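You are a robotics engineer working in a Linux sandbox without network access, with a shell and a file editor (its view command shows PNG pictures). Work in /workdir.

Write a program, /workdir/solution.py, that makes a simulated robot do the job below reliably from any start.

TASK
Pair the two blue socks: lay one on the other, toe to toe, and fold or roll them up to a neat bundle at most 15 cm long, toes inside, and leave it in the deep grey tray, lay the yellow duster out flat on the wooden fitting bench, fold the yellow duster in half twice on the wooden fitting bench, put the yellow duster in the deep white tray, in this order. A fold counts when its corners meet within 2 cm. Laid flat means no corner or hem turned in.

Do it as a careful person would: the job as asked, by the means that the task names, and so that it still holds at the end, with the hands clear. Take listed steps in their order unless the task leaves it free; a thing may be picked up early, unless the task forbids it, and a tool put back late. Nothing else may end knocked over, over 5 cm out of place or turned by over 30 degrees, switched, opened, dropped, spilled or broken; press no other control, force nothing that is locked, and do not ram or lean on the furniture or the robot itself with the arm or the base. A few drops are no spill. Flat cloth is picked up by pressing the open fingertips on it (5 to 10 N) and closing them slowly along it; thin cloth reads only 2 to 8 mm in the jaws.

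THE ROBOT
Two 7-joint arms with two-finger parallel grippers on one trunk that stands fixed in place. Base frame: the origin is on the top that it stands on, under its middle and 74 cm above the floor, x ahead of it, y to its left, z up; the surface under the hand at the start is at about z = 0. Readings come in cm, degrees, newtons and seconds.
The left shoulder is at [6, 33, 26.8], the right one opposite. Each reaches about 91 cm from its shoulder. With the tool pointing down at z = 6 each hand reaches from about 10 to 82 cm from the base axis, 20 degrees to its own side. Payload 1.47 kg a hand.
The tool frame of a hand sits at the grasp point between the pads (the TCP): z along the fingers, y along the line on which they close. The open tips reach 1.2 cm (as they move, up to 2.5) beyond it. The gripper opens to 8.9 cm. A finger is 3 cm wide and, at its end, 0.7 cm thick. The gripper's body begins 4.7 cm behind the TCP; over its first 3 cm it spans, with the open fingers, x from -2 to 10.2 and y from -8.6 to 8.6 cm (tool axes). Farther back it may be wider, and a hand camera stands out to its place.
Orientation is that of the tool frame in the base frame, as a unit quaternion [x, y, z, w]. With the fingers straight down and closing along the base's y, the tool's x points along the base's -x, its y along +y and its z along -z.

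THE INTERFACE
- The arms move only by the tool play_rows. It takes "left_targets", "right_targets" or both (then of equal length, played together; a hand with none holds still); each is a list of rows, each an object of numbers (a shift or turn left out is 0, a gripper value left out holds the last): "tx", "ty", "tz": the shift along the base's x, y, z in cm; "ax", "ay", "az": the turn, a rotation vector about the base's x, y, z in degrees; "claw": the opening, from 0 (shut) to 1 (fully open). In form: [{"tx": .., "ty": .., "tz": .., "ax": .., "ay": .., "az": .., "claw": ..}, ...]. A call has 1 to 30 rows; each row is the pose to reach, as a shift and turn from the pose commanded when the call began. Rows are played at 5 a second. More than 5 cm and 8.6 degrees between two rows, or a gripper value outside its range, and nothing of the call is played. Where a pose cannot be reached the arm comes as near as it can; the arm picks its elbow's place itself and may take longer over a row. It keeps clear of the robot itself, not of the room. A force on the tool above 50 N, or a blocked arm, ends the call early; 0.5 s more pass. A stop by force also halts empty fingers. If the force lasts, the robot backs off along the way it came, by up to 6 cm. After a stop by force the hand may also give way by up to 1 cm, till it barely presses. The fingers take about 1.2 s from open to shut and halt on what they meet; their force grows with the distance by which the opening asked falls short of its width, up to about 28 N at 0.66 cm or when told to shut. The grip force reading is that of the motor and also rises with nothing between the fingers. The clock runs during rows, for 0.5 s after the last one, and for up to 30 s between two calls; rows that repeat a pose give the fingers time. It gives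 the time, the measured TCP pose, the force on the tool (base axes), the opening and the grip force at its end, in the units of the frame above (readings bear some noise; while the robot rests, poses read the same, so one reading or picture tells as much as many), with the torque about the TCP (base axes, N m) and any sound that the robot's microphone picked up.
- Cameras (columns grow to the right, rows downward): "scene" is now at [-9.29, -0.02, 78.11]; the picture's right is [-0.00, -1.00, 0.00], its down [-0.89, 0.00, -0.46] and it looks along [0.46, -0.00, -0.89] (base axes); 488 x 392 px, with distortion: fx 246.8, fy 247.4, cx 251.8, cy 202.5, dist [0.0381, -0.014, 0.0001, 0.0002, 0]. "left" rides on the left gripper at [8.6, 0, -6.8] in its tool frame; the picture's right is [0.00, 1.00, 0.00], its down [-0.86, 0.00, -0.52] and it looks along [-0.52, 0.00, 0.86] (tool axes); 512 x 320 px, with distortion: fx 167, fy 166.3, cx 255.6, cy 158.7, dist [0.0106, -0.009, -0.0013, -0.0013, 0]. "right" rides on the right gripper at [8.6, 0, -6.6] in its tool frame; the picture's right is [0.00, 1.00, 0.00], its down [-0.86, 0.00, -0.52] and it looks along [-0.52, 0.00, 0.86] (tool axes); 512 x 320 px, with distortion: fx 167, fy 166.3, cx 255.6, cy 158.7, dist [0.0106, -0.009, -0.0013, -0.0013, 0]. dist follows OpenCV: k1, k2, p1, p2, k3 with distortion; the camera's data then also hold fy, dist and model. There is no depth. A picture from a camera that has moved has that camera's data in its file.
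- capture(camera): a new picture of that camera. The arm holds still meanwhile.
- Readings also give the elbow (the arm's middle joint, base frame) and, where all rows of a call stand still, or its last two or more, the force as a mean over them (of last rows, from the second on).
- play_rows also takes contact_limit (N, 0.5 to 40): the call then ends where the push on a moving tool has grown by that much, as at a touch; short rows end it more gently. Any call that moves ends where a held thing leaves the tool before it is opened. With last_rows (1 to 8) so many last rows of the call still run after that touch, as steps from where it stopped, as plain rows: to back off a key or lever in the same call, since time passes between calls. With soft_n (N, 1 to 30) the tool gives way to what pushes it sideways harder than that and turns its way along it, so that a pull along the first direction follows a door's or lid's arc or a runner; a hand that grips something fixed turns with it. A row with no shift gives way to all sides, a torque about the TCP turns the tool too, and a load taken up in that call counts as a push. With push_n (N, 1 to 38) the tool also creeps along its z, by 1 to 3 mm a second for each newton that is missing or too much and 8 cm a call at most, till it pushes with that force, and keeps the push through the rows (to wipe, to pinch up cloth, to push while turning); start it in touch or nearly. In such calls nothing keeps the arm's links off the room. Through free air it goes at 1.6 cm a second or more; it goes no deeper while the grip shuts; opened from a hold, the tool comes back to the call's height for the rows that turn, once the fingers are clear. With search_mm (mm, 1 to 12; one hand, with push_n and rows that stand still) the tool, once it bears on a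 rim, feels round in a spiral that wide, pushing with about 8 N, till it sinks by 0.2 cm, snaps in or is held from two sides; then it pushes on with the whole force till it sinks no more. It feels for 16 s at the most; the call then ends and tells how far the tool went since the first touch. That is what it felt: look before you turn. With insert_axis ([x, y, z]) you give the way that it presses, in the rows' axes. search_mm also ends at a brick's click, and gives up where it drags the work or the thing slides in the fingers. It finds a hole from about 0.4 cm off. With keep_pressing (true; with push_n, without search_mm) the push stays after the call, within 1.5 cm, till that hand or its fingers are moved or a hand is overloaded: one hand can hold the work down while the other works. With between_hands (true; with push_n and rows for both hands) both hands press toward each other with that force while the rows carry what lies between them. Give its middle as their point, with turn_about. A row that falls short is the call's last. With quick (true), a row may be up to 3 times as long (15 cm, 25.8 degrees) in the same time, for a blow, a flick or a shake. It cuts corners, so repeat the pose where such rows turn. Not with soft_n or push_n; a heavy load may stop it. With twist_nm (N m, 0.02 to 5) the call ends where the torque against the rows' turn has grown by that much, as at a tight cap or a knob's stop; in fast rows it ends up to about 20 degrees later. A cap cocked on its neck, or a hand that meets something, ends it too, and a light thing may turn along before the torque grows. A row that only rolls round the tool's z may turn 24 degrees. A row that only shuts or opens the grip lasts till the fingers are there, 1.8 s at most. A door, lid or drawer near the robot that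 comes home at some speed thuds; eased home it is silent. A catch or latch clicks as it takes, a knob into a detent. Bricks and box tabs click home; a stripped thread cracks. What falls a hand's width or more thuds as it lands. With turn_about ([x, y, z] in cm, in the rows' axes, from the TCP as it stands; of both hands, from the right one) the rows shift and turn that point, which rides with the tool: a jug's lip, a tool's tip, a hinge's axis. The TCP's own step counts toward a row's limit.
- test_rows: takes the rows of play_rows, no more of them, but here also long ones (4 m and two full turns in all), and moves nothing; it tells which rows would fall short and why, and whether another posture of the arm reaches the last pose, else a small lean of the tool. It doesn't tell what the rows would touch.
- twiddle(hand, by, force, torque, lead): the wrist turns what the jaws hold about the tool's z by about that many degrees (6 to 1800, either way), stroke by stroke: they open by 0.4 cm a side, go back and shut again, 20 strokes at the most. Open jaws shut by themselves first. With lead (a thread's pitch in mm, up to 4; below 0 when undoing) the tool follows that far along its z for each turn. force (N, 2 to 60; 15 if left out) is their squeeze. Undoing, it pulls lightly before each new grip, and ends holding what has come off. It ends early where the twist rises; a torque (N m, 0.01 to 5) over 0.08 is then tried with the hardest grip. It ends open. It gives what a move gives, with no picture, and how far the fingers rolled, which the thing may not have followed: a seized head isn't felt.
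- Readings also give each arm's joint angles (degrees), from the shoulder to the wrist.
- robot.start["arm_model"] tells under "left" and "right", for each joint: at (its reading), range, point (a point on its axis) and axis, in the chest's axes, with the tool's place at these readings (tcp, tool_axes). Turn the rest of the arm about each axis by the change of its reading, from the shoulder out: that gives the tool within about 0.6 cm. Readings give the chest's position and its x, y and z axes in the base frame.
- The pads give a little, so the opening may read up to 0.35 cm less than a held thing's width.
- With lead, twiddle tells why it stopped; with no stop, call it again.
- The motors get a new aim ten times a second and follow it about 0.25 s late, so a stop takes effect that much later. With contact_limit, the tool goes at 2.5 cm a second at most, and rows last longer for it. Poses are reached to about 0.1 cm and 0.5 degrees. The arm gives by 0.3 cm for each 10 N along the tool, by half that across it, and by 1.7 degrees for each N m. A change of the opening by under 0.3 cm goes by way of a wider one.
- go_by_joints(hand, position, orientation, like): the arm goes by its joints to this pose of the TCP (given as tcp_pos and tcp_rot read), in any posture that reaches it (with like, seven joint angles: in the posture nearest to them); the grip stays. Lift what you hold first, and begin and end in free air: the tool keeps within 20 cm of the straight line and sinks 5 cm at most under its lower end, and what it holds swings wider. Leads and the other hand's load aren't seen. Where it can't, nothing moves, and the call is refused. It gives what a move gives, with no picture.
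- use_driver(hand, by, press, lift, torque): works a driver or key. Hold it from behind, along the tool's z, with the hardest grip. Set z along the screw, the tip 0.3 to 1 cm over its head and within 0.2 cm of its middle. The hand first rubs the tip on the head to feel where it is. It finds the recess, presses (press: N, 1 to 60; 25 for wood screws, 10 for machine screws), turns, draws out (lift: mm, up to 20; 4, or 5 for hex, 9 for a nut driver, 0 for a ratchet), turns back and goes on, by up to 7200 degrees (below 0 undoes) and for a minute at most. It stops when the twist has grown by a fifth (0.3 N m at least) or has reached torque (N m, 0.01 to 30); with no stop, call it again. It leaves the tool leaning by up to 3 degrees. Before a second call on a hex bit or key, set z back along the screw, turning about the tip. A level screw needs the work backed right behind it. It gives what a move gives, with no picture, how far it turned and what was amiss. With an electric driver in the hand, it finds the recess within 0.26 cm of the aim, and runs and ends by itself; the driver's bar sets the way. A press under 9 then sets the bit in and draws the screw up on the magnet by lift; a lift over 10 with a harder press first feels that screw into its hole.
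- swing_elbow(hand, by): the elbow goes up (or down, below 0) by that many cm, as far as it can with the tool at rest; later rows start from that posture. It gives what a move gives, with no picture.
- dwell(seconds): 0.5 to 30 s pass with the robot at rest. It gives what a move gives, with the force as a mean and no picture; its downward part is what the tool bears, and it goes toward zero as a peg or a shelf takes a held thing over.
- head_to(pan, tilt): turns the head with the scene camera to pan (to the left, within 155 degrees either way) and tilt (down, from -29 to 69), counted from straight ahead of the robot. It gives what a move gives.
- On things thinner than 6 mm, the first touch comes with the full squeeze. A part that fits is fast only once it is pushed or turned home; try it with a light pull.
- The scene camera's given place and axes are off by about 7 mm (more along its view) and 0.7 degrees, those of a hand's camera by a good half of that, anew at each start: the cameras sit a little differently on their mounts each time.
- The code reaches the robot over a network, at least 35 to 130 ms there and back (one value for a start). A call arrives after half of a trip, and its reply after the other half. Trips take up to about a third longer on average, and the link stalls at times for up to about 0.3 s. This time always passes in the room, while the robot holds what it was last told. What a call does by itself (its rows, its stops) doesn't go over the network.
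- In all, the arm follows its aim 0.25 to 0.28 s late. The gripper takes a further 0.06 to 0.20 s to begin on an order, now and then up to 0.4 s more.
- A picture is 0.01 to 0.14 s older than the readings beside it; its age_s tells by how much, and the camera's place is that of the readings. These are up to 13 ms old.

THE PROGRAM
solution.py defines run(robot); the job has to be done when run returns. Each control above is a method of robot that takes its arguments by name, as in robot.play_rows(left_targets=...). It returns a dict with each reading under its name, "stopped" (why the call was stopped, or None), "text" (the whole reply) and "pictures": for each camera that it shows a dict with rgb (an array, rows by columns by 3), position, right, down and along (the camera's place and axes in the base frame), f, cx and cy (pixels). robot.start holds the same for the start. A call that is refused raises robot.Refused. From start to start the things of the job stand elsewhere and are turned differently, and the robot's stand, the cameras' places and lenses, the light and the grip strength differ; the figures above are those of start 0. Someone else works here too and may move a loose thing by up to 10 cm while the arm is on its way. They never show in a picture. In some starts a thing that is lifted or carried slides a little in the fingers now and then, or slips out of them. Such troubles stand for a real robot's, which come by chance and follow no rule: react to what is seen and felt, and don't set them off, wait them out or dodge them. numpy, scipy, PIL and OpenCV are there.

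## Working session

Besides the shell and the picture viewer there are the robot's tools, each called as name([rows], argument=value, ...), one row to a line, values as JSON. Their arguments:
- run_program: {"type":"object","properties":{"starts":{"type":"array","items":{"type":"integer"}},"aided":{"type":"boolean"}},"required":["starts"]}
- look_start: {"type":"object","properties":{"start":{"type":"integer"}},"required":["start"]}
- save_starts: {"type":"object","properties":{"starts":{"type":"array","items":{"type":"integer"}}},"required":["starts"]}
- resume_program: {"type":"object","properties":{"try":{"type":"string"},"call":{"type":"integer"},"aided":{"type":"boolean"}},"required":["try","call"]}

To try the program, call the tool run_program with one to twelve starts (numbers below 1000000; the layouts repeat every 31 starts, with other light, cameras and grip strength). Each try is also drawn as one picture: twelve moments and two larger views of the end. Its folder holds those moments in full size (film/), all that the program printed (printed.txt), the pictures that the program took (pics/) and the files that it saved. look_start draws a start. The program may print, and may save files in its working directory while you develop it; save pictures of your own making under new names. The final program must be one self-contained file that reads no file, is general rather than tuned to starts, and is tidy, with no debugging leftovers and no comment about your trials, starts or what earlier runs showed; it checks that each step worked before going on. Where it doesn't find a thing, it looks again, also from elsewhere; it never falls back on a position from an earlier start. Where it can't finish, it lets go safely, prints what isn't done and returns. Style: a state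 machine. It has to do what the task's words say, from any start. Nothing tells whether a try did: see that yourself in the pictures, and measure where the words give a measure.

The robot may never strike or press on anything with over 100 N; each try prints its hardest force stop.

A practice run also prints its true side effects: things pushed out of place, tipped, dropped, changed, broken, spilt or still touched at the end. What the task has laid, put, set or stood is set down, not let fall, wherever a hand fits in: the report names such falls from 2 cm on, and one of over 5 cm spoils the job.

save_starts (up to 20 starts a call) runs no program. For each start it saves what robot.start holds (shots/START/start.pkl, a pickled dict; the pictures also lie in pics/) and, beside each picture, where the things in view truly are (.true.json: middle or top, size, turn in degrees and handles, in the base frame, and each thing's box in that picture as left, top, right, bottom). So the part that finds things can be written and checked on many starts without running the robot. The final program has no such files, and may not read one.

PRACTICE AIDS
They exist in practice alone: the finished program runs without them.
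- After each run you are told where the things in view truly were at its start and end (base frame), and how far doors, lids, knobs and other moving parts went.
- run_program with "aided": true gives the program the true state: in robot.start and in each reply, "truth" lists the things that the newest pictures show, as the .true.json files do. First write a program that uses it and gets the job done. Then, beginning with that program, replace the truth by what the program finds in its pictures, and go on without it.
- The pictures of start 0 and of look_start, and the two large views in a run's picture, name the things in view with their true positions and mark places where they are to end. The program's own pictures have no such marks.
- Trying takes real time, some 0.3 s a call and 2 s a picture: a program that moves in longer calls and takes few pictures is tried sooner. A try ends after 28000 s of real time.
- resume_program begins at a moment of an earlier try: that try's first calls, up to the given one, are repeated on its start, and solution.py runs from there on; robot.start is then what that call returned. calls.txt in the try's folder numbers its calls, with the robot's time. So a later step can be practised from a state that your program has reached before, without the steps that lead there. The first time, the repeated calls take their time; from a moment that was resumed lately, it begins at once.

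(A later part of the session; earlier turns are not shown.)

run_program(starts=[0,31,62,93,124,155,186,217], aided=true)

```text
start 0: the program ran to its end; ended at 46 s after 27 calls; force stops 0; side effects: none; picture: runs/009_start0/film.png
truly, at the start (base frame, cm): blue sock middle [40.0, 58.6, 0.3], its own corners (two of the hem, then the upper outer ends) [[21.9, 63.0, 0.6], [39.4, 50.2, 0.2], [59.4, 60.1, 0.3], [55.7, 66.7, 0.6]], the middle of its top edge [37.2, 59.8, 0.2], 100% lying open; blue sock middle [40.0, 46.9, 0.3], its own corners (two of the hem, then the upper outer ends) [[21.9, 51.3, 0.6], [39.4, 38.5, 0.2], [59.4, 48.4, 0.3], [55.7, 55.0, 0.6]], the middle of its top edge [37.2, 48.1, 0.2], 100% lying open; yellow duster middle [56.2, 32.4, 1.9], its own corners [[65.4, 38.7, 1.5], [64.7, 28.0, 0.3], [45.4, 26.5, 0.5], [60.3, 42.5, 1.5]], 30% lying open; wooden fitting bench top [34.5, -0.5, 0.0], turned -90.0 degrees; deep white tray top [25.5, 9.8, 0.4], turned -34.0 degrees; deep white tray middle [25.5, 9.8, 2.3], turned -34.0 degrees; deep grey tray middle [7.2, 54.9, 2.3], turned -92.0 degrees
truly, at the end (base frame, cm): deep grey tray top [7.2, 54.9, 0.4], turned -92.0 degrees; blue sock middle [51.8, 49.7, 1.7], its own corners (two of the hem, then the upper outer ends) [[57.0, 49.2, 2.4], [55.3, 50.0, 4.2], [56.5, 44.9, 0.2], [57.4, 50.1, 1.2]], the middle of its top edge [50.0, 53.9, 2.1], 32% lying open; blue sock middle [51.8, 50.7, 1.9], its own corners (two of the hem, then the upper outer ends) [[53.2, 52.6, 1.3], [56.0, 47.9, 6.6], [57.5, 47.6, 0.2], [56.4, 55.2, 0.5]], the middle of its top edge [52.5, 54.7, 1.3], 31% lying open; yellow duster middle [56.2, 32.4, 1.9], its own corners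 [[65.4, 38.7, 1.5], [64.7, 28.0, 0.3], [45.4, 26.5, 0.5], [60.3, 42.5, 1.5]], 30% lying open; wooden fitting bench top [34.5, -0.5, 0.0], turned -90.0 degrees; deep white tray top [25.5, 9.8, 0.4], turned -34.0 degrees; deep white tray middle [25.5, 9.8, 2.3], turned -34.0 degrees; deep grey tray middle [7.2, 54.9, 2.3], turned -92.0 degrees

start 31: the program ran to its end; ended at 51 s after 27 calls; force stops 0; side effects: none; picture: runs/009_start31/film.png
truly, at the start (base frame, cm): blue sock middle [40.0, 58.7, 0.3], its own corners (two of the hem, then the upper outer ends) [[21.9, 63.0, 0.6], [39.3, 50.2, 0.2], [59.4, 60.1, 0.3], [55.6, 66.7, 0.6]], the middle of its top edge [37.2, 59.8, 0.2], 100% lying open; blue sock middle [40.0, 47.0, 0.3], its own corners (two of the hem, then the upper outer ends) [[21.9, 51.3, 0.6], [39.3, 38.5, 0.2], [59.4, 48.4, 0.3], [55.6, 55.0, 0.6]], the middle of its top edge [37.2, 48.1, 0.2], 100% lying open; yellow duster middle [56.2, 32.5, 1.9], its own corners [[65.4, 38.7, 1.5], [64.6, 28.0, 0.3], [45.4, 26.5, 0.5], [60.3, 42.5, 1.5]], 30% lying open; wooden fitting bench top [34.5, -0.5, 0.0], turned -90.0 degrees; deep white tray top [25.4, 9.8, 0.4], turned -34.0 degrees; deep white tray middle [25.4, 9.8, 2.3], turned -34.0 degrees; deep grey tray middle [7.2, 54.9, 2.3], turned -92.0 degrees
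truly, at the end (base frame, cm): deep grey tray top [7.2, 54.9, 0.4], turned -92.0 degrees; blue sock middle [51.2, 49.2, 1.6], its own corners (two of the hem, then the upper outer ends) [[56.8, 50.9, 2.4], [54.0, 46.9, 3.5], [57.3, 47.2, 0.2], [54.4, 52.5, 0.7]], the middle of its top edge [47.8, 52.4, 1.7], 32% lying open; blue sock middle [51.2, 49.9, 1.8], its own corners (two of the hem, then the upper outer ends) [[56.4, 51.3, 1.9], [54.8, 47.3, 5.4], [57.5, 48.5, 0.2], [54.6, 55.5, 0.6]], the middle of its top edge [51.2, 54.1, 1.7], 32% lying open; yellow duster middle [56.2, 32.5, 1.9], its own corners [[65.4, 38.7, 1.5], [64.6, 28.0, 0.3], [45.4, 26.5, 0.5], [60.3, 42.5, 1.5]], 30% lying open; wooden fitting bench top [34.5, -0.5, 0.0], turned -90.0 degrees; deep white tray top [25.4, 9.8, 0.4], turned -34.0 degrees; deep white tray middle [25.4, 9.8, 2.3], turned -34.0 degrees; deep grey tray middle [7.2, 54.9, 2.3], turned -92.0 degrees

start 62: the program ran to its end; ended at 45 s after 27 calls; force stops 0; side effects: none; picture: runs/009_start62/film.png
truly, at the start (base frame, cm): blue sock middle [40.0, 58.7, 0.3], its own corners (two of the hem, then the upper outer ends) [[21.9, 63.0, 0.6], [39.3, 50.2, 0.2], [59.4, 60.1, 0.3], [55.6, 66.7, 0.6]], the middle of its top edge [37.2, 59.8, 0.2], 100% lying open; blue sock middle [40.0, 47.0, 0.3], its own corners (two of the hem, then the upper outer ends) [[21.9, 51.3, 0.6], [39.3, 38.5, 0.2], [59.4, 48.4, 0.3], [55.6, 55.0, 0.6]], the middle of its top edge [37.2, 48.1, 0.2], 100% lying open; yellow duster middle [56.2, 32.5, 1.9], its own corners [[65.4, 38.7, 1.5], [64.6, 28.0, 0.3], [45.4, 26.5, 0.5], [60.3, 42.5, 1.5]], 30% lying open; wooden fitting bench top [34.5, -0.5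, 0.0], turned -90.0 degrees; deep white tray top [25.4, 9.8, 0.4], turned -34.0 degrees; deep white tray middle [25.4, 9.8, 2.3], turned -34.0 degrees; deep grey tray middle [7.2, 54.9, 2.3], turned -92.0 degrees
truly, at the end (base frame, cm): deep grey tray top [7.2, 54.9, 0.4], turned -92.0 degrees; blue sock middle [51.8, 50.3, 1.8], its own corners (two of the hem, then the upper outer ends) [[55.2, 49.2, 1.3], [54.6, 51.8, 4.7], [57.1, 44.3, 0.2], [58.4, 48.0, 1.6]], the middle of its top edge [51.4, 54.3, 2.5], 37% lying open; blue sock middle [52.2, 51.3, 2.0], its own corners (two of the hem, then the upper outer ends) [[51.6, 52.6, 1.3], [54.3, 48.1, 6.2], [57.9, 46.7, 0.2], [57.9, 54.3, 0.6]], the middle of its top edge [53.6, 56.4, 2.2], 33% lying open; yellow duster middle [56.2, 32.5, 1.9], its own corners [[65.4, 38.7, 1.5], [64.6, 28.0, 0.3], [45.4, 26.5, 0.5], [60.3, 42.5, 1.5]], 30% lying open; wooden fitting bench top [34.5, -0.5, 0.0], turned -90.0 degrees; deep white tray top [25.4, 9.8, 0.4], turned -34.0 degrees; deep white tray middle [25.4, 9.8, 2.3], turned -34.0 degrees; deep grey tray middle [7.2, 54.9, 2.3], turned -92.0 degrees

start 93: the program ran to its end; ended at 53 s after 27 calls; force stops 0; side effects: none; picture: runs/009_start93/film.png
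truly, at the start (base frame, cm): blue sock middle [40.0, 58.7, 0.3], its own corners (two of the hem, then the upper outer ends) [[21.9, 63.0, 0.6], [39.3, 50.2, 0.2], [59.4, 60.1, 0.3], [55.6, 66.7, 0.6]], the middle of its top edge [37.2, 59.8, 0.2], 100% lying open; blue sock middle [40.0, 47.0, 0.3], its own corners (two of the hem, then the upper outer ends) [[21.9, 51.3, 0.6], [39.3, 38.5, 0.2], [59.4, 48.4, 0.3], [55.6, 55.0, 0.6]], the middle of its top edge [37.2, 48.1, 0.2], 100% lying open; yellow duster middle [56.2, 32.5, 1.9], its own corners [[65.4, 38.7, 1.5], [64.6, 28.0, 0.3], [45.4, 26.5, 0.5], [60.3, 42.5, 1.5]], 30% lying open; wooden fitting bench top [34.5, -0.5, 0.0], turned -90.0 degrees; deep white tray top [25.4, 9.8, 0.4], turned -34.0 degrees; deep white tray middle [25.4, 9.8, 2.3], turned -34.0 degrees
truly, at the end (base frame, cm): deep grey tray top [7.2, 54.9, 0.4], turned -92.0 degrees; blue sock middle [51.9, 48.9, 1.7], its own corners (two of the hem, then the upper outer ends) [[56.2, 50.5, 1.6], [56.3, 50.2, 5.0], [58.7, 45.3, 0.2], [57.1, 51.0, 1.1]], the middle of its top edge [49.3, 53.8, 1.3], 34% lying open; blue sock middle [51.6, 49.9, 1.7], its own corners (two of the hem, then the upper outer ends) [[56.1, 50.8, 2.0], [56.4, 50.4, 5.5], [58.1, 47.8, 0.2], [54.9, 54.7, 0.5]], the middle of its top edge [49.9, 53.9, 0.3], 31% lying open; yellow duster middle [56.2, 32.5, 1.9], its own corners [[65.4, 38.7, 1.5], [64.6, 28.0, 0.3], [45.4, 26.5, 0.5], [60.3, 42.5, 1.5]], 30% lying open; wooden fitting bench top [34.5, -0.5, 0.0], turned -90.0 degrees; deep white tray top [25.4, 9.8, 0.4], turned -34.0 degrees; deep white tray middle [25.4, 9.8, 2.3], turned -34.0 degrees; deep grey tray middle [7.2, 54.9, 2.3], turned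 -92.0 degrees

start 124: the program ran to its end; ended at 49 s after 27 calls; force stops 0; side effects: none; picture: runs/009_start124/film.png
truly, at the start (base frame, cm): blue sock middle [40.0, 58.6, 0.3], its own corners (two of the hem, then the upper outer ends) [[21.9, 63.0, 0.6], [39.4, 50.2, 0.2], [59.4, 60.1, 0.3], [55.7, 66.7, 0.6]], the middle of its top edge [37.2, 59.8, 0.2], 100% lying open; blue sock middle [40.0, 46.9, 0.3], its own corners (two of the hem, then the upper outer ends) [[21.9, 51.3, 0.6], [39.4, 38.5, 0.2], [59.4, 48.4, 0.3], [55.7, 55.0, 0.6]], the middle of its top edge [37.2, 48.1, 0.2], 100% lying open; yellow duster middle [56.2, 32.4, 1.9], its own corners [[65.4, 38.7, 1.5], [64.7, 28.0, 0.3], [45.4, 26.5, 0.5], [60.3, 42.5, 1.5]], 30% lying open; wooden fitting bench top [34.5, -0.5, 0.0], turned -90.0 degrees; deep white tray top [25.5, 9.8, 0.4], turned -34.0 degrees; deep white tray middle [25.5, 9.8, 2.3], turned -34.0 degrees; deep grey tray middle [7.2, 54.9, 2.3], turned -92.0 degrees
truly, at the end (base frame, cm): deep grey tray top [7.2, 54.9, 0.4], turned -92.0 degrees; blue sock middle [52.1, 48.6, 1.8], its own corners (two of the hem, then the upper outer ends) [[56.1, 50.6, 2.2], [58.0, 46.0, 2.3], [55.9, 43.2, 0.2], [56.2, 50.1, 1.2]], the middle of its top edge [52.5, 53.3, 2.3], 31% lying open; blue sock middle [51.9, 50.8, 1.7], its own corners (two of the hem, then the upper outer ends) [[52.2, 52.8, 1.5], [56.9, 47.3, 4.2], [57.2, 47.7, 0.2], [56.3, 55.2, 0.5]], the middle of its top edge [52.7, 54.9, 1.5], 30% lying open; yellow duster middle [56.1, 32.5, 1.9], its own corners [[65.4, 38.7, 1.5], [64.7, 28.0, 0.3], [45.4, 26.5, 0.5], [59.3, 43.1, 1.8]], 31% lying open; wooden fitting bench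 top [34.5, -0.5, 0.0], turned -90.0 degrees; deep white tray top [25.5, 9.8, 0.4], turned -34.0 degrees; deep white tray middle [25.5, 9.8, 2.3], turned -34.0 degrees; deep grey tray middle [7.2, 54.9, 2.3], turned -92.0 degrees

start 155: the program ran to its end; ended at 51 s after 27 calls; force stops 0; side effects: none; picture: runs/009_start155/film.png
truly, at the start (base frame, cm): blue sock middle [40.0, 58.7, 0.3], its own corners (two of the hem, then the upper outer ends) [[21.9, 63.0, 0.6], [39.3, 50.2, 0.2], [59.4, 60.1, 0.3], [55.6, 66.7, 0.6]], the middle of its top edge [37.2, 59.8, 0.2], 100% lying open; blue sock middle [40.0, 47.0, 0.3], its own corners (two of the hem, then the upper outer ends) [[21.9, 51.3, 0.6], [39.3, 38.5, 0.2], [59.4, 48.4, 0.3], [55.6, 55.0, 0.6]], the middle of its top edge [37.2, 48.1, 0.2], 100% lying open; yellow duster middle [56.2, 32.5, 1.9], its own corners [[65.4, 38.7, 1.5], [64.6, 28.0, 0.3], [45.4, 26.5, 0.5], [60.3, 42.5, 1.5]], 30% lying open; wooden fitting bench top [34.5, -0.5, 0.0], turned -90.0 degrees; deep white tray top [25.4, 9.8, 0.4], turned -34.0 degrees; deep white tray middle [25.4, 9.8, 2.3], turned -34.0 degrees
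truly, at the end (base frame, cm): deep grey tray top [7.2, 54.9, 0.4], turned -92.0 degrees; blue sock middle [52.3, 47.6, 2.0], its own corners (two of the hem, then the upper outer ends) [[58.4, 50.4, 1.1], [56.7, 49.0, 3.5], [54.3, 44.5, 0.2], [55.2, 46.5, 0.5]], the middle of its top edge [51.2, 50.5, 2.0], 28% lying open; blue sock middle [51.6, 49.5, 1.8], its own corners (two of the hem, then the upper outer ends) [[53.1, 51.3, 1.2], [56.3, 48.4, 5.9], [57.6, 48.5, 0.2], [54.0, 55.3, 0.5]], the middle of its top edge [51.1, 53.3, 0.9], 31% lying open; yellow duster middle [56.2, 32.5, 1.9], its own corners [[65.4, 38.7, 1.5], [64.6, 28.0, 0.3], [45.4, 26.5, 0.5], [60.3, 42.5, 1.5]], 30% lying open; wooden fitting bench top [34.5, -0.5, 0.0], turned -90.0 degrees; deep white tray top [25.4, 9.8, 0.4], turned -34.0 degrees; deep white tray middle [25.4, 9.8, 2.3], turned -34.0 degrees; deep grey tray middle [7.2, 54.9, 2.3], turned -92.0 degrees

start 186: the program ran to its end; ended at 52 s after 27 calls; force stops 0; side effects: none; picture: runs/009_start186/film.png
truly, at the start (base frame, cm): blue sock middle [40.0, 58.6, 0.3], its own corners (two of the hem, then the upper outer ends) [[21.9, 63.0, 0.6], [39.4, 50.2, 0.2], [59.4, 60.1, 0.3], [55.7, 66.7, 0.6]], the middle of its top edge [37.2, 59.8, 0.2], 100% lying open; blue sock middle [40.0, 46.9, 0.3], its own corners (two of the hem, then the upper outer ends) [[21.9, 51.3, 0.6], [39.4, 38.5, 0.2], [59.4, 48.4, 0.3], [55.7, 55.0, 0.6]], the middle of its top edge [37.2, 48.1, 0.2], 100% lying open; yellow duster middle [56.2, 32.4, 1.9], its own corners [[65.4, 38.7, 1.5], [64.7, 28.0, 0.3], [45.4, 26.5, 0.5], [60.3, 42.5, 1.5]], 30% lying open; wooden fitting bench top [34.5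, -0.5, 0.0], turned -90.0 degrees; deep white tray top [25.5, 9.8, 0.4], turned -34.0 degrees; deep white tray middle [25.5, 9.8, 2.3], turned -34.0 degrees; deep grey tray middle [7.2, 54.9, 2.3], turned -92.0 degrees
truly, at the end (base frame, cm): deep grey tray top [7.2, 54.9, 0.4], turned -92.0 degrees; blue sock middle [51.6, 49.6, 1.8], its own corners (two of the hem, then the upper outer ends) [[58.0, 49.1, 2.9], [55.9, 49.3, 2.7], [55.6, 44.5, 0.2], [55.5, 50.6, 0.8]], the middle of its top edge [48.3, 54.0, 1.8], 34% lying open; blue sock middle [51.1, 51.0, 1.6], its own corners (two of the hem, then the upper outer ends) [[51.3, 51.6, 1.7], [55.8, 51.3, 4.4], [57.7, 46.9, 0.2], [56.5, 54.4, 0.4]], the middle of its top edge [49.2, 55.6, 0.1], 34% lying open; yellow duster middle [56.2, 32.4, 1.9], its own corners [[65.4, 38.7, 1.5], [64.7, 28.0, 0.3], [45.4, 26.5, 0.5], [60.3, 42.5, 1.5]], 30% lying open; wooden fitting bench top [34.5, -0.5, 0.0], turned -90.0 degrees; deep white tray top [25.5, 9.8, 0.4], turned -34.0 degrees; deep white tray middle [25.5, 9.8, 2.3], turned -34.0 degrees; deep grey tray middle [7.2, 54.9, 2.3], turned -92.0 degrees

start 217: the program ran to its end; ended at 48 s after 27 calls; force stops 0; side effects: none; picture: runs/009_start217/film.png
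truly, at the start (base frame, cm): blue sock middle [40.0, 58.6, 0.3], its own corners (two of the hem, then the upper outer ends) [[21.9, 63.0, 0.6], [39.4, 50.2, 0.2], [59.4, 60.1, 0.3], [55.7, 66.7, 0.6]], the middle of its top edge [37.2, 59.8, 0.2], 100% lying open; blue sock middle [40.0, 46.9, 0.3], its own corners (two of the hem, then the upper outer ends) [[21.9, 51.3, 0.6], [39.4, 38.5, 0.2], [59.4, 48.4, 0.3], [55.7, 55.0, 0.6]], the middle of its top edge [37.2, 48.1, 0.2], 100% lying open; yellow duster middle [56.2, 32.4, 1.9], its own corners [[65.4, 38.7, 1.5], [64.7, 28.0, 0.3], [45.4, 26.5, 0.5], [60.3, 42.5, 1.5]], 30% lying open; wooden fitting bench top [34.5, -0.5, 0.0], turned -90.0 degrees; deep white tray top [25.5, 9.8, 0.4], turned -34.0 degrees; deep white tray middle [25.5, 9.8, 2.3], turned -34.0 degrees; deep grey tray middle [7.2, 54.9, 2.3], turned -92.0 degrees
truly, at the end (base frame, cm): deep grey tray top [7.2, 54.9, 0.4], turned -92.0 degrees; blue sock middle [51.4, 49.0, 1.7], its own corners (two of the hem, then the upper outer ends) [[56.4, 49.9, 2.2], [55.8, 50.5, 3.8], [56.9, 45.3, 0.2], [55.9, 51.0, 1.0]], the middle of its top edge [48.5, 52.8, 1.8], 31% lying open; blue sock middle [51.4, 49.7, 1.7], its own corners (two of the hem, then the upper outer ends) [[55.5, 50.6, 1.9], [56.2, 50.1, 6.0], [57.8, 47.8, 0.2], [54.6, 54.7, 0.5]], the middle of its top edge [50.5, 53.9, 0.1], 31% lying open; yellow duster middle [56.2, 32.4, 1.9], its own corners [[65.4, 38.7, 1.5], [64.7, 28.0, 0.3], [45.4, 26.5, 0.5], [60.3, 42.5, 1.5]], 30% lying open; wooden fitting bench top [34.5, -0.5, 0.0], turned -90.0 degrees; deep white tray top [25.5, 9.8, 0.4], turned -34.0 degrees; deep white tray middle [25.5, 9.8, 2.3], turned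 -34.0 degrees; deep grey tray middle [7.2, 54.9, 2.3], turned -92.0 degrees
```

```bash
cd /workdir; ls; ls dev runs | head -100; cat dev/base.py
```

```text
dev
pics
runs
shots
solution.py
start0
view
dev:
base.py
cam.py
e1.py
e2.py
e3.py
e4.py
e5.py
e6.py
lay.py
sheet.py

runs:
002_start1
004_start0
005_start0
005_start31
005_start4
005_start62
006_start13
006_start3
007_start0
007_start124
007_start155
007_start186
007_start217
007_start248
007_start279
007_start31
007_start310
007_start341
007_start62
007_start93
008_start0
008_start124
008_start155
008_start186
008_start217
008_start31
008_start62
008_start93
009_start0
009_start124
009_start155
009_start186
009_start217
009_start31
009_start62
009_start93
import time, os, pickle
import numpy as np, cv2
from scipy.spatial.transform import Rotation as Rot
np.set_printoptions(precision=2, suppress=True, linewidth=160)
DOWN = Rot.from_quat([0,1,0,0])
LOG=[]
def log(*a):
    with open('log.txt','a') as f: print(*a,file=f)
def down(yaw=0.0, tilt=None):
    r = Rot.from_euler('z', yaw, degrees=True) * DOWN
    return r if tilt is None else Rot.from_rotvec(tilt, degrees=True) * r
class Bot:
    def __init__(s, robot):
        s.r = robot; s.last = robot.start; s.t0=time.time(); s.n=0
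    def pos(s,h): return np.array(s.last[h+'_tcp_pos'],float)
    def rot(s,h): return Rot.from_quat(s.last[h+'_tcp_rot'])
    def call(s,name,**k):
        t=time.time(); r=getattr(s.r,name)(**k); s.n+=1
        if 'left_tcp_pos' in r: s.last=r
        hs=[h for h in('left','right') if h+'_targets' in k or k.get('hand')==h]
        log(f"[{s.n}] {name} real {time.time()-t:.1f} sim {r.get('time_s')} {(r.get('stopped') or '')[:70]} {' '.join(r.get('pictures',{}))}", *[f"{h} {r.get(h+'_tcp_pos')} F{r.get(h+'_ft_force')} w{r.get(h+'_gripper_width')} g{r.get(h+'_gripper_force')}" for h in hs])
        return r
    def rows(s,h,path):
        p0,r0=s.pos(h),s.rot(h); out=[]
        for p,r,c in path:
            d=p-p0; a=(r*r0.inv()).as_rotvec(degrees=True)
            row=dict(tx=d[0],ty=d[1],tz=d[2],ax=a[0],ay=a[1],az=a[2])
            if c is not None: row['claw']=float(c)
            out.append({k:float(v) for k,v in row.items()})
        return out
    def line(s,h,p=None,r=None,claw=None,step=4.0,n=None,frm=None):
        p0,r0=frm or (s.pos(h),s.rot(h))
        p=p0 if p is None else np.array(p,float); r=r0 if r is None else r
        a=(r*r0.inv()).as_rotvec(degrees=True)
        n=n or int(max(1,np.ceil(np.linalg.norm(p-p0)/step),np.ceil(np.linalg.norm(a)/8)))
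        return [(p0+(p-p0)*k/n,Rot.from_rotvec(a*k/n,degrees=True)*r0,claw) for k in range(1,n+1)]
    def play(s,left=None,right=None,**k):
        n=max(len(left or []),len(right or []))
        for i in range(0,n,30):
            a={}
            for h,p in(('left',left),('right',right)):
                if p:
                    p=p+[p[-1]]*(n-len(p)); a[h+'_targets']=s.rows(h,p[i:i+30])
            r=s.call('play_rows',**a,**k)
        return r
    def move(s,h,p=None,r=None,claw=None,step=4.0,**k):
        return s.play(**{h:s.line(h,p,r,claw,step)},**k)
    def via(s,h,pts,step=4.0,claw=None,**k):
        cur=(s.pos(h),s.rot(h)); path=[]
        for q in pts:
            p,r=q if isinstance(q,tuple) else (q,None)
            path+=s.line(h,p,r,claw,step,frm=cur); cur=path[-1][:2]
        return s.play(**{h:path},**k)
    def claw(s,h,c0,c1,n,**k):
        return s.play(**{h:[(s.pos(h),s.rot(h),c) for c in np.linspace(c0,c1,n+1)[1:]]},**k)
    def snap(s,cam):
        r=s.call('capture',camera=cam)
        for t in r.get('truth',[]) if isinstance(r.get('truth'),list) else []:
            if 'own_corners' in t: log('     T',t['name'][:4],t['own_corners'],'top',t['top_z'],'open',t['lies_open'])
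        s.lastT=r.get('truth'); return r['pictures'][cam]
def tip(w):
    s=0.6448-(8.89-w)/11
    return 1.2+5.5*np.sqrt(1-s*s)-4.204

def which(robot): return int(os.getcwd().split('start')[-1].split('_')[0])
def U(a): return np.array([np.cos(np.radians(a)),np.sin(np.radians(a)),0])
def pose(t,yaw,lean=0,to=0,w=0.4):
    """fingertips at t, pointing lean degrees toward heading to"""
    r=down(yaw,np.cross([0,0,-1],U(to))*lean)
    return (np.array(t,float)-r.apply([0,0,tip(w)]),r)
def path(b,h,pts,step=4.0,claw=None):
    cur=(b.pos(h),b.rot(h)); out=[]
    for q in pts:
        out+=b.line(h,q[0],q[1],claw,step,frm=cur); cur=out[-1][:2]
    return out
def go(b,step=4.0,claw=None,**hands):
    n=len(next(iter(hands.values()))); cur={h:(b.pos(h),b.rot(h)) for h in hands}; out={h:[] for h in hands}
    for i in range(n):
        m=max(len(b.line(h,*hands[h][i],step=step,frm=cur[h])) for h in hands)
        for h in hands:
            out[h]+=b.line(h,*hands[h][i],claw,n=m,frm=cur[h]); cur[h]=hands[h][i]
    r=b.play(**out)
    if r['stopped']: raise RuntimeError(r['stopped'])
def pinch(b,w=3.5,top=0.6,n=3,F=7,touch=True,**hands):
    go(b,4.5,w/8.89,**{h:[pose(np.r_[xy,top+5],yaw,w=w),pose(np.r_[xy,top+0.5],yaw,w=w)] for h,(xy,yaw) in hands.items()})
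    P={}
    for h,(xy,yaw) in hands.items():
        z0=0.3
        if touch:
            b.play(**{h:b.line(h,*pose(np.r_[xy,-0.4],yaw,w=w),step=0.5)},contact_limit=3)
            z0=b.pos(h)[2]-tip(w); log('surface',z0)
        P[h]=[pose(np.r_[xy,z0-0.03*F],yaw,w=ww)+(ww/8.89,) for ww in ([] if touch else [w,w])+list(np.linspace(w,0,n+1)[1:])]
    b.play(**P)
def release(b,hs,w=3.0,up=10,back=(0,0)):
    P={}
    for h in hs:
        p,r=b.pos(h),b.rot(h); q=p+np.r_[back,3]
        P[h]=[(p,r,w/8.89)]+b.line(h,q,n=2)+b.line(h,q+[0,0,up-3],n=2,frm=(q,r))
    b.play(**P)
def look(b,h,xy,yaw=-90,z=26):
    r=Rot.from_euler('z',yaw,degrees=True)*down(0,[0,20,0])
    b.move(h,np.r_[xy,z]+U(yaw)*5,r,claw=1,step=4.8); return b.snap(h)
def truth(b,name):
    r=b.call('dwell',seconds=0.5) if False else b.lastT
    return [np.array(t['own_corners']) for t in r if name in t['name'] and 'own_corners' in t]
def ang(v): return np.degrees(np.arctan2(v[1],v[0]))
def wrap(a,c=0,per=360): return (a-c+per/2)%per-per/2+c
def pin(b,h,xy,close,w=3.0,lean=0,to=0,F=7,top=0.6,near=-100,z0=0.25):
    yaw=wrap(close-90,near,180); ex=1.2*np.sin(np.radians(lean))
    def P(z,ww): return pose(np.r_[xy[:2],z+ex],yaw,lean,to,w=ww)
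    go(b,4.5,w/8.89,**{h:[P(top+5,w),P(top+0.4,w)]})
    b.play(**{h:[P(z0-0.03*F,w)+(w/8.89,)]*2+[P(z0-0.03*F,0.5)+(0,)]})
    return yaw
```

```bash
cd /workdir; cat dev/e6.py; cat dev/cam.py; cat dev/sheet.py; ls runs/009_start0 runs/009_start0/pics; cat runs/009_start0/log.txt
```

```text
L='left'
def V(x,y,z=0): return np.array([x,y,z],float)
OFF=V(0,-11.7); Z=V(0,0,1)
def stack(b,T,close,far,lat=0,dang=0,w=3.0,slack=1.5):
    d=U(dang); yaw=pin(b,L,T,close,w=w)
    def P(o,s_,z,lean): return pose(o+d*s_+[0,0,z],yaw,lean,dang)
    T2=T+OFF; n=U(dang+90)*lat
    go(b,3.5,left=[P(T,1,4,5),P(T,9,12,15),P(T,22,25,30),P(T,32,37,45)])
    go(b,2,left=[P(T2+n,far,37,45)]); b.snap(L)
    go(b,2.5,left=[P(T2+n,far,35.5,45),P(T2+n*.6,20,20+slack+(35-far)*.6,35),P(T2,7,7+slack,25),P(T2,0,1.2,20)])
    release(b,[L]); look(b,L,[40,50])
def press(b,h,xy,close,w,top,F=7,near=-100,to=0.0):
    yaw=wrap(close-90,near,180)
    def P(z,ww): return pose(np.r_[xy[:2],z],yaw,w=ww)
    go(b,4.5,w/8.89,**{h:[P(top+4,w),P(top,w)]})
    b.play(**{h:b.line(h,*P(-0.4,w),step=0.5)},contact_limit=4)
    z0=b.pos(h)[2]-tip(w); log('surface',z0)
    b.play(**{h:[P(z0-0.03*F,max(to,0.5))+(to/8.89,)]}); return yaw
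def fold(b,src,dst,yaw,end,lean=0,apex=0.85):
    Lh=np.linalg.norm(dst-src)/2; d=(dst-src)/2/Lh; a=ang(d)
    go(b,2.5,left=[pose(src+d*1+Z*3,yaw),pose(src+d*Lh*.55+Z*Lh*.65,yaw),pose(src+d*Lh+Z*(Lh*apex+1),yaw),pose(dst-d*Lh*.45+Z*(Lh*.55+end*.7),yaw,-lean*.6,a),pose(dst+Z*end,yaw,-lean,a)])
    b.snap(L); release(b,[L],w=3.5); look(b,L,[45,48],z=20)
def run(robot):
    b=Bot(robot); s=which(robot)//31; log('start',s, time.ctime()); b.lastT=robot.start['truth']
    T,c,far,lat,dang=[(V(24.4,58.6),20,35,0,0),(V(24.4,58.6),0,35,0,0),(V(24.2,58.5),35,35,0,0),(V(24.4,58.6),20,37,0,0),
        (V(24.4,58.6),20,35,-2,0),(V(25.6,57.8),45,34,0,3),(V(24.0,59.4),10,35,0,-2),(V(24.4,58.6),20,35,0,0)][s]
    stack(b,T,c,far,lat,dang)
    src=V(24.6,50.0) if s%2 else V(25.2,49.3); c=0 if s%4<2 else -25
    yaw=press(b,L,src,c,4.5,1.5); b.snap(L)
    fold(b,src,V(78-src[0],src[1]),yaw,2.0,lean=0 if s<4 else 25)
    src=V(40.3,43.6)
    yaw=press(b,L,src,28 if s%2 else 10,5.5,3); b.snap(L)
    fold(b,src,src+U(28)*15.5,yaw,3.2,lean=0 if s<4 else 25)
    log(time.ctime())
import numpy as np, cv2, json, pickle
def load(f):
    p=json.load(open(f[:-4]+'.json')); p={k:(np.array(v) if isinstance(v,list) else v) for k,v in p.items()}
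    p['rgb']=cv2.imread(f)[:,:,::-1].copy(); return p
def project(p,P):
    d=np.asarray(P,float)-p['position']
    z=d@p['along']; zz=np.maximum(z,1e-3); x=d@p['right']/zz; y=d@p['down']/zz
    k1,k2,p1,p2,k3=p['dist']; r2=np.minimum(x*x+y*y,5); f=1+r2*(k1+r2*(k2+r2*k3))
    u=x*f+2*p1*x*y+p2*(r2+2*x*x); v=y*f+p1*(r2+2*y*y)+2*p2*x*y
    u=np.where(z>0.5,u*p['f']+p['cx'],-1e4); v=v*p['fy']+p['cy']
    return np.stack([u,v],-1)
def ortho(p,x0,x1,y0,y1,z=0.3,res=0.1,grid=True):
    xs=np.arange(x1,x0,-res); ys=np.arange(y1,y0,-res)
    X,Y=np.meshgrid(xs,ys,indexing='ij'); uv=project(p,np.stack([X,Y,np.full_like(X,z)],-1)).astype(np.float32)
    im=cv2.remap(p['rgb'],uv[...,0],uv[...,1],cv2.INTER_CUBIC)
    if grid:
        for x in range(int(np.ceil(x0/5))*5,int(x1),5):
            for y in range(int(np.ceil(y0/5))*5,int(y1),5):
                cv2.drawMarker(im,(int(round((y1-y)/res)),int(round((x1-x)/res))),(255,0,0),0,5)
            cv2.putText(im,str(x),(0,int((x1-x)/res)+4),0,0.4,(255,0,0),1)
        for y in range(int(np.ceil(y0/5))*5,int(y1),5): cv2.putText(im,str(y),(int((y1-y)/res)-8,12),0,0.4,(255,0,0),1)
    return im
import sys,glob,cv2,numpy as np,os
def sheet(files,out='view/a.png',cols=3,w=512,h=320):
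    ims=[]
    for f in files:
        im=cv2.imread(f); s=min(w/im.shape[1],h/im.shape[0])
        im=cv2.resize(im,None,fx=s,fy=s,interpolation=cv2.INTER_AREA if s<1 else cv2.INTER_CUBIC)
        c=np.zeros((h,w,3),np.uint8); c[:im.shape[0],:im.shape[1]]=im[:h,:w]
        cv2.putText(c,os.path.basename(f)[:-4],(3,14),0,0.5,(0,0,255),1,cv2.LINE_AA); ims.append(c)
    while len(ims)%cols: ims.append(np.zeros((h,w,3),np.uint8))
    cv2.imwrite(out,np.vstack([np.hstack(ims[i:i+cols]) for i in range(0,len(ims),cols)]))
if __name__=='__main__':
    a=sys.argv[1:]; cols=3;w=512;h=320;out='view/a.png'
    while a[0].startswith('-'):
        if a[0]=='-c': cols=int(a[1])
        if a[0]=='-w': w=int(a[1])
        if a[0]=='-h': h=int(a[1])
        if a[0]=='-o': out=a[1]
        a=a[2:]
    sheet(a,out,cols,w,h)
runs/009_start0:
calls.txt
film
film.png
log.txt
pics
printed.txt
solution.py

runs/009_start0/pics:
000_left.json
000_left.png
000_right.json
000_right.png
000_scene.json
000_scene.png
006_left.json
006_left.png
011_left.json
011_left.png
016_left.json
016_left.png
019_left.json
019_left.png
022_left.json
022_left.png
027_left.json
027_left.png
030_left.json
030_left.png
033_left.json
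033_left.png
start 0 Tue Dec 22 06:12:19 2026
[1] play_rows real 5.5 sim 2.8   left [24.28, 58.59, 3.49] F[-0.6, 0.7, -0.2] w3.03 g0.0
[2] play_rows real 12.5 sim 4.9   left [24.57, 58.68, 2.72] F[0.6, -0.7, 4.9] w0.33 g27.6
[3] play_rows real 32.3 sim 9.1   left [54.77, 58.54, 38.59] F[0.9, -0.2, 0.6] w0.33 g27.9
[4] play_rows real 12.4 sim 10.8   left [57.52, 46.92, 38.77] F[-0.2, -0.5, 0.3] w0.33 g27.3
[5] capture real 1.5 sim None  left
     T blue [[57.5, 51.0, 35.9], [55.3, 39.0, 24.8], [62.4, 44.2, 4.4], [65.2, 49.6, 7.2]] top 38.1 open 0.23
     T blue [[21.9, 51.3, 0.6], [39.4, 38.5, 0.2], [59.4, 48.4, 0.3], [55.7, 55.0, 0.6]] top 1.0 open 1.0
     T yell [[65.4, 38.7, 1.5], [64.7, 28.0, 0.3], [45.4, 26.5, 0.5], [60.3, 42.5, 1.5]] top 5.6 open 0.3
[6] play_rows real 46.1 sim 17.3   left [26.07, 46.81, 5.97] F[-0.2, -1.5, -0.8] w0.33 g27.9
[7] play_rows real 11.3 sim 19.7   left [26.02, 46.86, 15.98] F[0.2, 0.2, 0.1] w3.03 g0.0
[8] play_rows real 2.6 sim 21.4   left [40.15, 44.74, 25.94] F[-0.3, -0.7, -0.2] w8.86 g0.0
[9] capture real 1.3 sim None  left
     T blue [[23.8, 50.0, 0.9], [39.0, 41.8, 0.5], [59.3, 45.4, 0.2], [58.4, 49.9, 1.9]] top 3.0 open 0.88
     T blue [[21.9, 51.3, 0.6], [39.4, 38.5, 0.2], [59.4, 48.4, 0.2], [55.6, 55.0, 0.6]] top 1.0 open 1.0
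     T yell [[65.4, 38.7, 1.5], [64.7, 28.0, 0.3], [45.4, 26.5, 0.5], [60.3, 42.5, 1.5]] top 5.6 open 0.3
[10] play_rows real 4.0 sim 23.5   left [25.14, 49.66, 3.9] F[0.8, -0.1, 0.2] w4.52 g0.1
[11] play_rows real 13.7 sim 25.0 stopped in row 5 (left hand): the force on the tool changed by as much  left [25.2, 49.49, 2.77] F[-1.1, 1.0, 2.8] w4.52 g0.1
surface 0.44261012117853005
[12] play_rows real 15.6 sim 26.5   left [25.19, 49.23, 2.89] F[0.9, -1.0, 4.9] w0.49 g28.1
[13] capture real 1.9 sim None  left
     T blue [[25.0, 49.8, 1.5], [37.3, 41.7, 0.5], [57.6, 45.8, 0.2], [56.6, 50.2, 1.9]] top 3.1 open 0.83
     T blue [[24.2, 50.9, 0.1], [37.8, 38.5, 0.2], [57.6, 48.8, 0.2], [53.8, 55.2, 0.6]] top 1.8 open 0.99
     T yell [[65.4, 38.7, 1.5], [64.7, 28.0, 0.3], [45.4, 26.5, 0.5], [60.3, 42.5, 1.5]] top 5.6 open 0.3
[14] play_rows real 41.9 sim 30.5   left [52.95, 49.4, 4.3] F[-0.2, -0.4, 0.2] w0.49 g28.0
[15] capture real 2.8 sim None  left
     T blue [[52.8, 50.0, 3.0], [42.2, 41.9, 2.8], [58.0, 45.8, 0.2], [56.8, 50.7, 1.6]] top 4.0 open 0.47
     T blue [[52.0, 51.0, 1.3], [40.8, 38.8, 2.7], [57.9, 48.8, 0.2], [53.9, 55.1, 0.6]] top 3.4 open 0.55
     T yell [[65.4, 38.7, 1.5], [64.7, 28.0, 0.3], [45.4, 26.5, 0.5], [60.3, 42.5, 1.5]] top 5.6 open 0.3
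[16] play_rows real 21.1 sim 33.5   left [53.08, 49.24, 14.28] F[0.8, 0.2, -0.2] w3.54 g0.0
[17] play_rows real 2.5 sim 34.8   left [44.87, 43.18, 20.08] F[-0.4, 0.0, -0.3] w8.89 g0.1
[18] capture real 1.2 sim None  left
     T blue [[56.2, 49.9, 2.7], [42.0, 41.8, 2.7], [58.0, 45.8, 0.2], [56.8, 50.8, 1.4]] top 3.0 open 0.47
     T blue [[52.7, 51.0, 3.1], [40.6, 38.8, 2.4], [57.9, 48.8, 0.2], [53.9, 55.1, 0.6]] top 3.5 open 0.56
     T yell [[65.4, 38.7, 1.5], [64.7, 28.0, 0.3], [45.4, 26.5, 0.5], [60.3, 42.5, 1.5]] top 5.6 open 0.3
[19] play_rows real 4.5 sim 36.3   left [40.06, 43.43, 5.1] F[0.2, 0.1, 0.9] w5.48 g0.1
[20] play_rows real 17.6 sim 38.1 stopped in row 6 (left hand): the force on the tool changed by as much  left [40.38, 43.61, 3.04] F[-0.6, -0.9, 3.0] w5.52 g0.0
surface 0.8649732535929102
[21] play_rows real 15.2 sim 39.4   left [40.29, 43.55, 3.26] F[-0.7, -0.8, 6.9] w0.68 g27.7
[22] capture real 2.1 sim None  left
     T blue [[54.9, 49.5, 2.6], [40.8, 41.6, 1.2], [56.6, 45.3, 0.2], [55.7, 50.3, 1.4]] top 2.7 open 0.47
     T blue [[49.9, 50.8, 3.0], [40.8, 39.2, 3.0], [56.7, 48.2, 0.2], [53.0, 54.8, 0.6]] top 3.2 open 0.51
     T yell [[65.4, 38.7, 1.5], [64.7, 28.0, 0.3], [45.4, 26.5, 0.5], [60.3, 42.5, 1.5]] top 5.6 open 0.3
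[23] play_rows real 28.5 sim 42.0   left [53.85, 51.09, 5.67] F[-0.7, -0.8, 1.6] w0.64 g27.9
[24] capture real 3.0 sim None  left
     T blue [[56.6, 49.2, 2.2], [54.3, 49.2, 3.7], [56.5, 44.9, 0.2], [57.4, 50.1, 1.2]] top 4.6 open 0.3
     T blue [[53.3, 52.7, 1.0], [54.1, 46.7, 5.4], [57.5, 47.6, 0.2], [56.4, 55.2, 0.5]] top 5.4 open 0.28
     T yell [[65.4, 38.7, 1.5], [64.7, 28.0, 0.3], [45.4, 26.5, 0.5], [60.3, 42.5, 1.5]] top 5.6 open 0.3
[25] play_rows real 24.0 sim 44.4   left [54.08, 50.99, 15.49] F[-0.3, 0.0, 0.3] w3.46 g0.0
[26] play_rows real 4.9 sim 46.3   left [44.85, 42.55, 19.7] F[0.3, 0.8, -0.8] w8.82 g0.1
[27] capture real 1.4 sim None  left
     T blue [[57.0, 49.2, 2.4], [55.3, 50.0, 4.2], [56.5, 44.9, 0.2], [57.4, 50.1, 1.2]] top 5.6 open 0.32
     T blue [[53.2, 52.6, 1.3], [56.0, 47.9, 6.6], [57.5, 47.6, 0.2], [56.4, 55.2, 0.5]] top 6.6 open 0.31
     T yell [[65.4, 38.7, 1.5], [64.7, 28.0, 0.3], [45.4, 26.5, 0.5], [60.3, 42.5, 1.5]] top 5.6 open 0.3
Tue Dec 22 06:17:51 2026
```

```bash
cd /workdir; python dev/sheet.py -c 4 -w 480 -h 300 $(for s in 0 31 62 93; do echo runs/009_start$s/pics/011_left.png runs/009_start$s/pics/022_left.png runs/009_start$s/pics/030_left.png runs/009_start$s/pics/033_left.png; done)
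```

```text
[ WARN:0@0.032] global loadsave.cpp:275 findDecoder imread_('runs/009_start31/pics/011_left.png'): can't open/read file: check file path/integrity
Traceback (most recent call last):
  File "/workdir/dev/sheet.py", line 19, in <module>
    sheet(a,out,cols,w,h)
    ~~~~~^^^^^^^^^^^^^^^^
  File "/workdir/dev/sheet.py", line 5, in sheet
    im=cv2.imread(f); s=min(w/im.shape[1],h/im.shape[0])
                              ^^^^^^^^
AttributeError: 'NoneType' object has no attribute 'shape'
```

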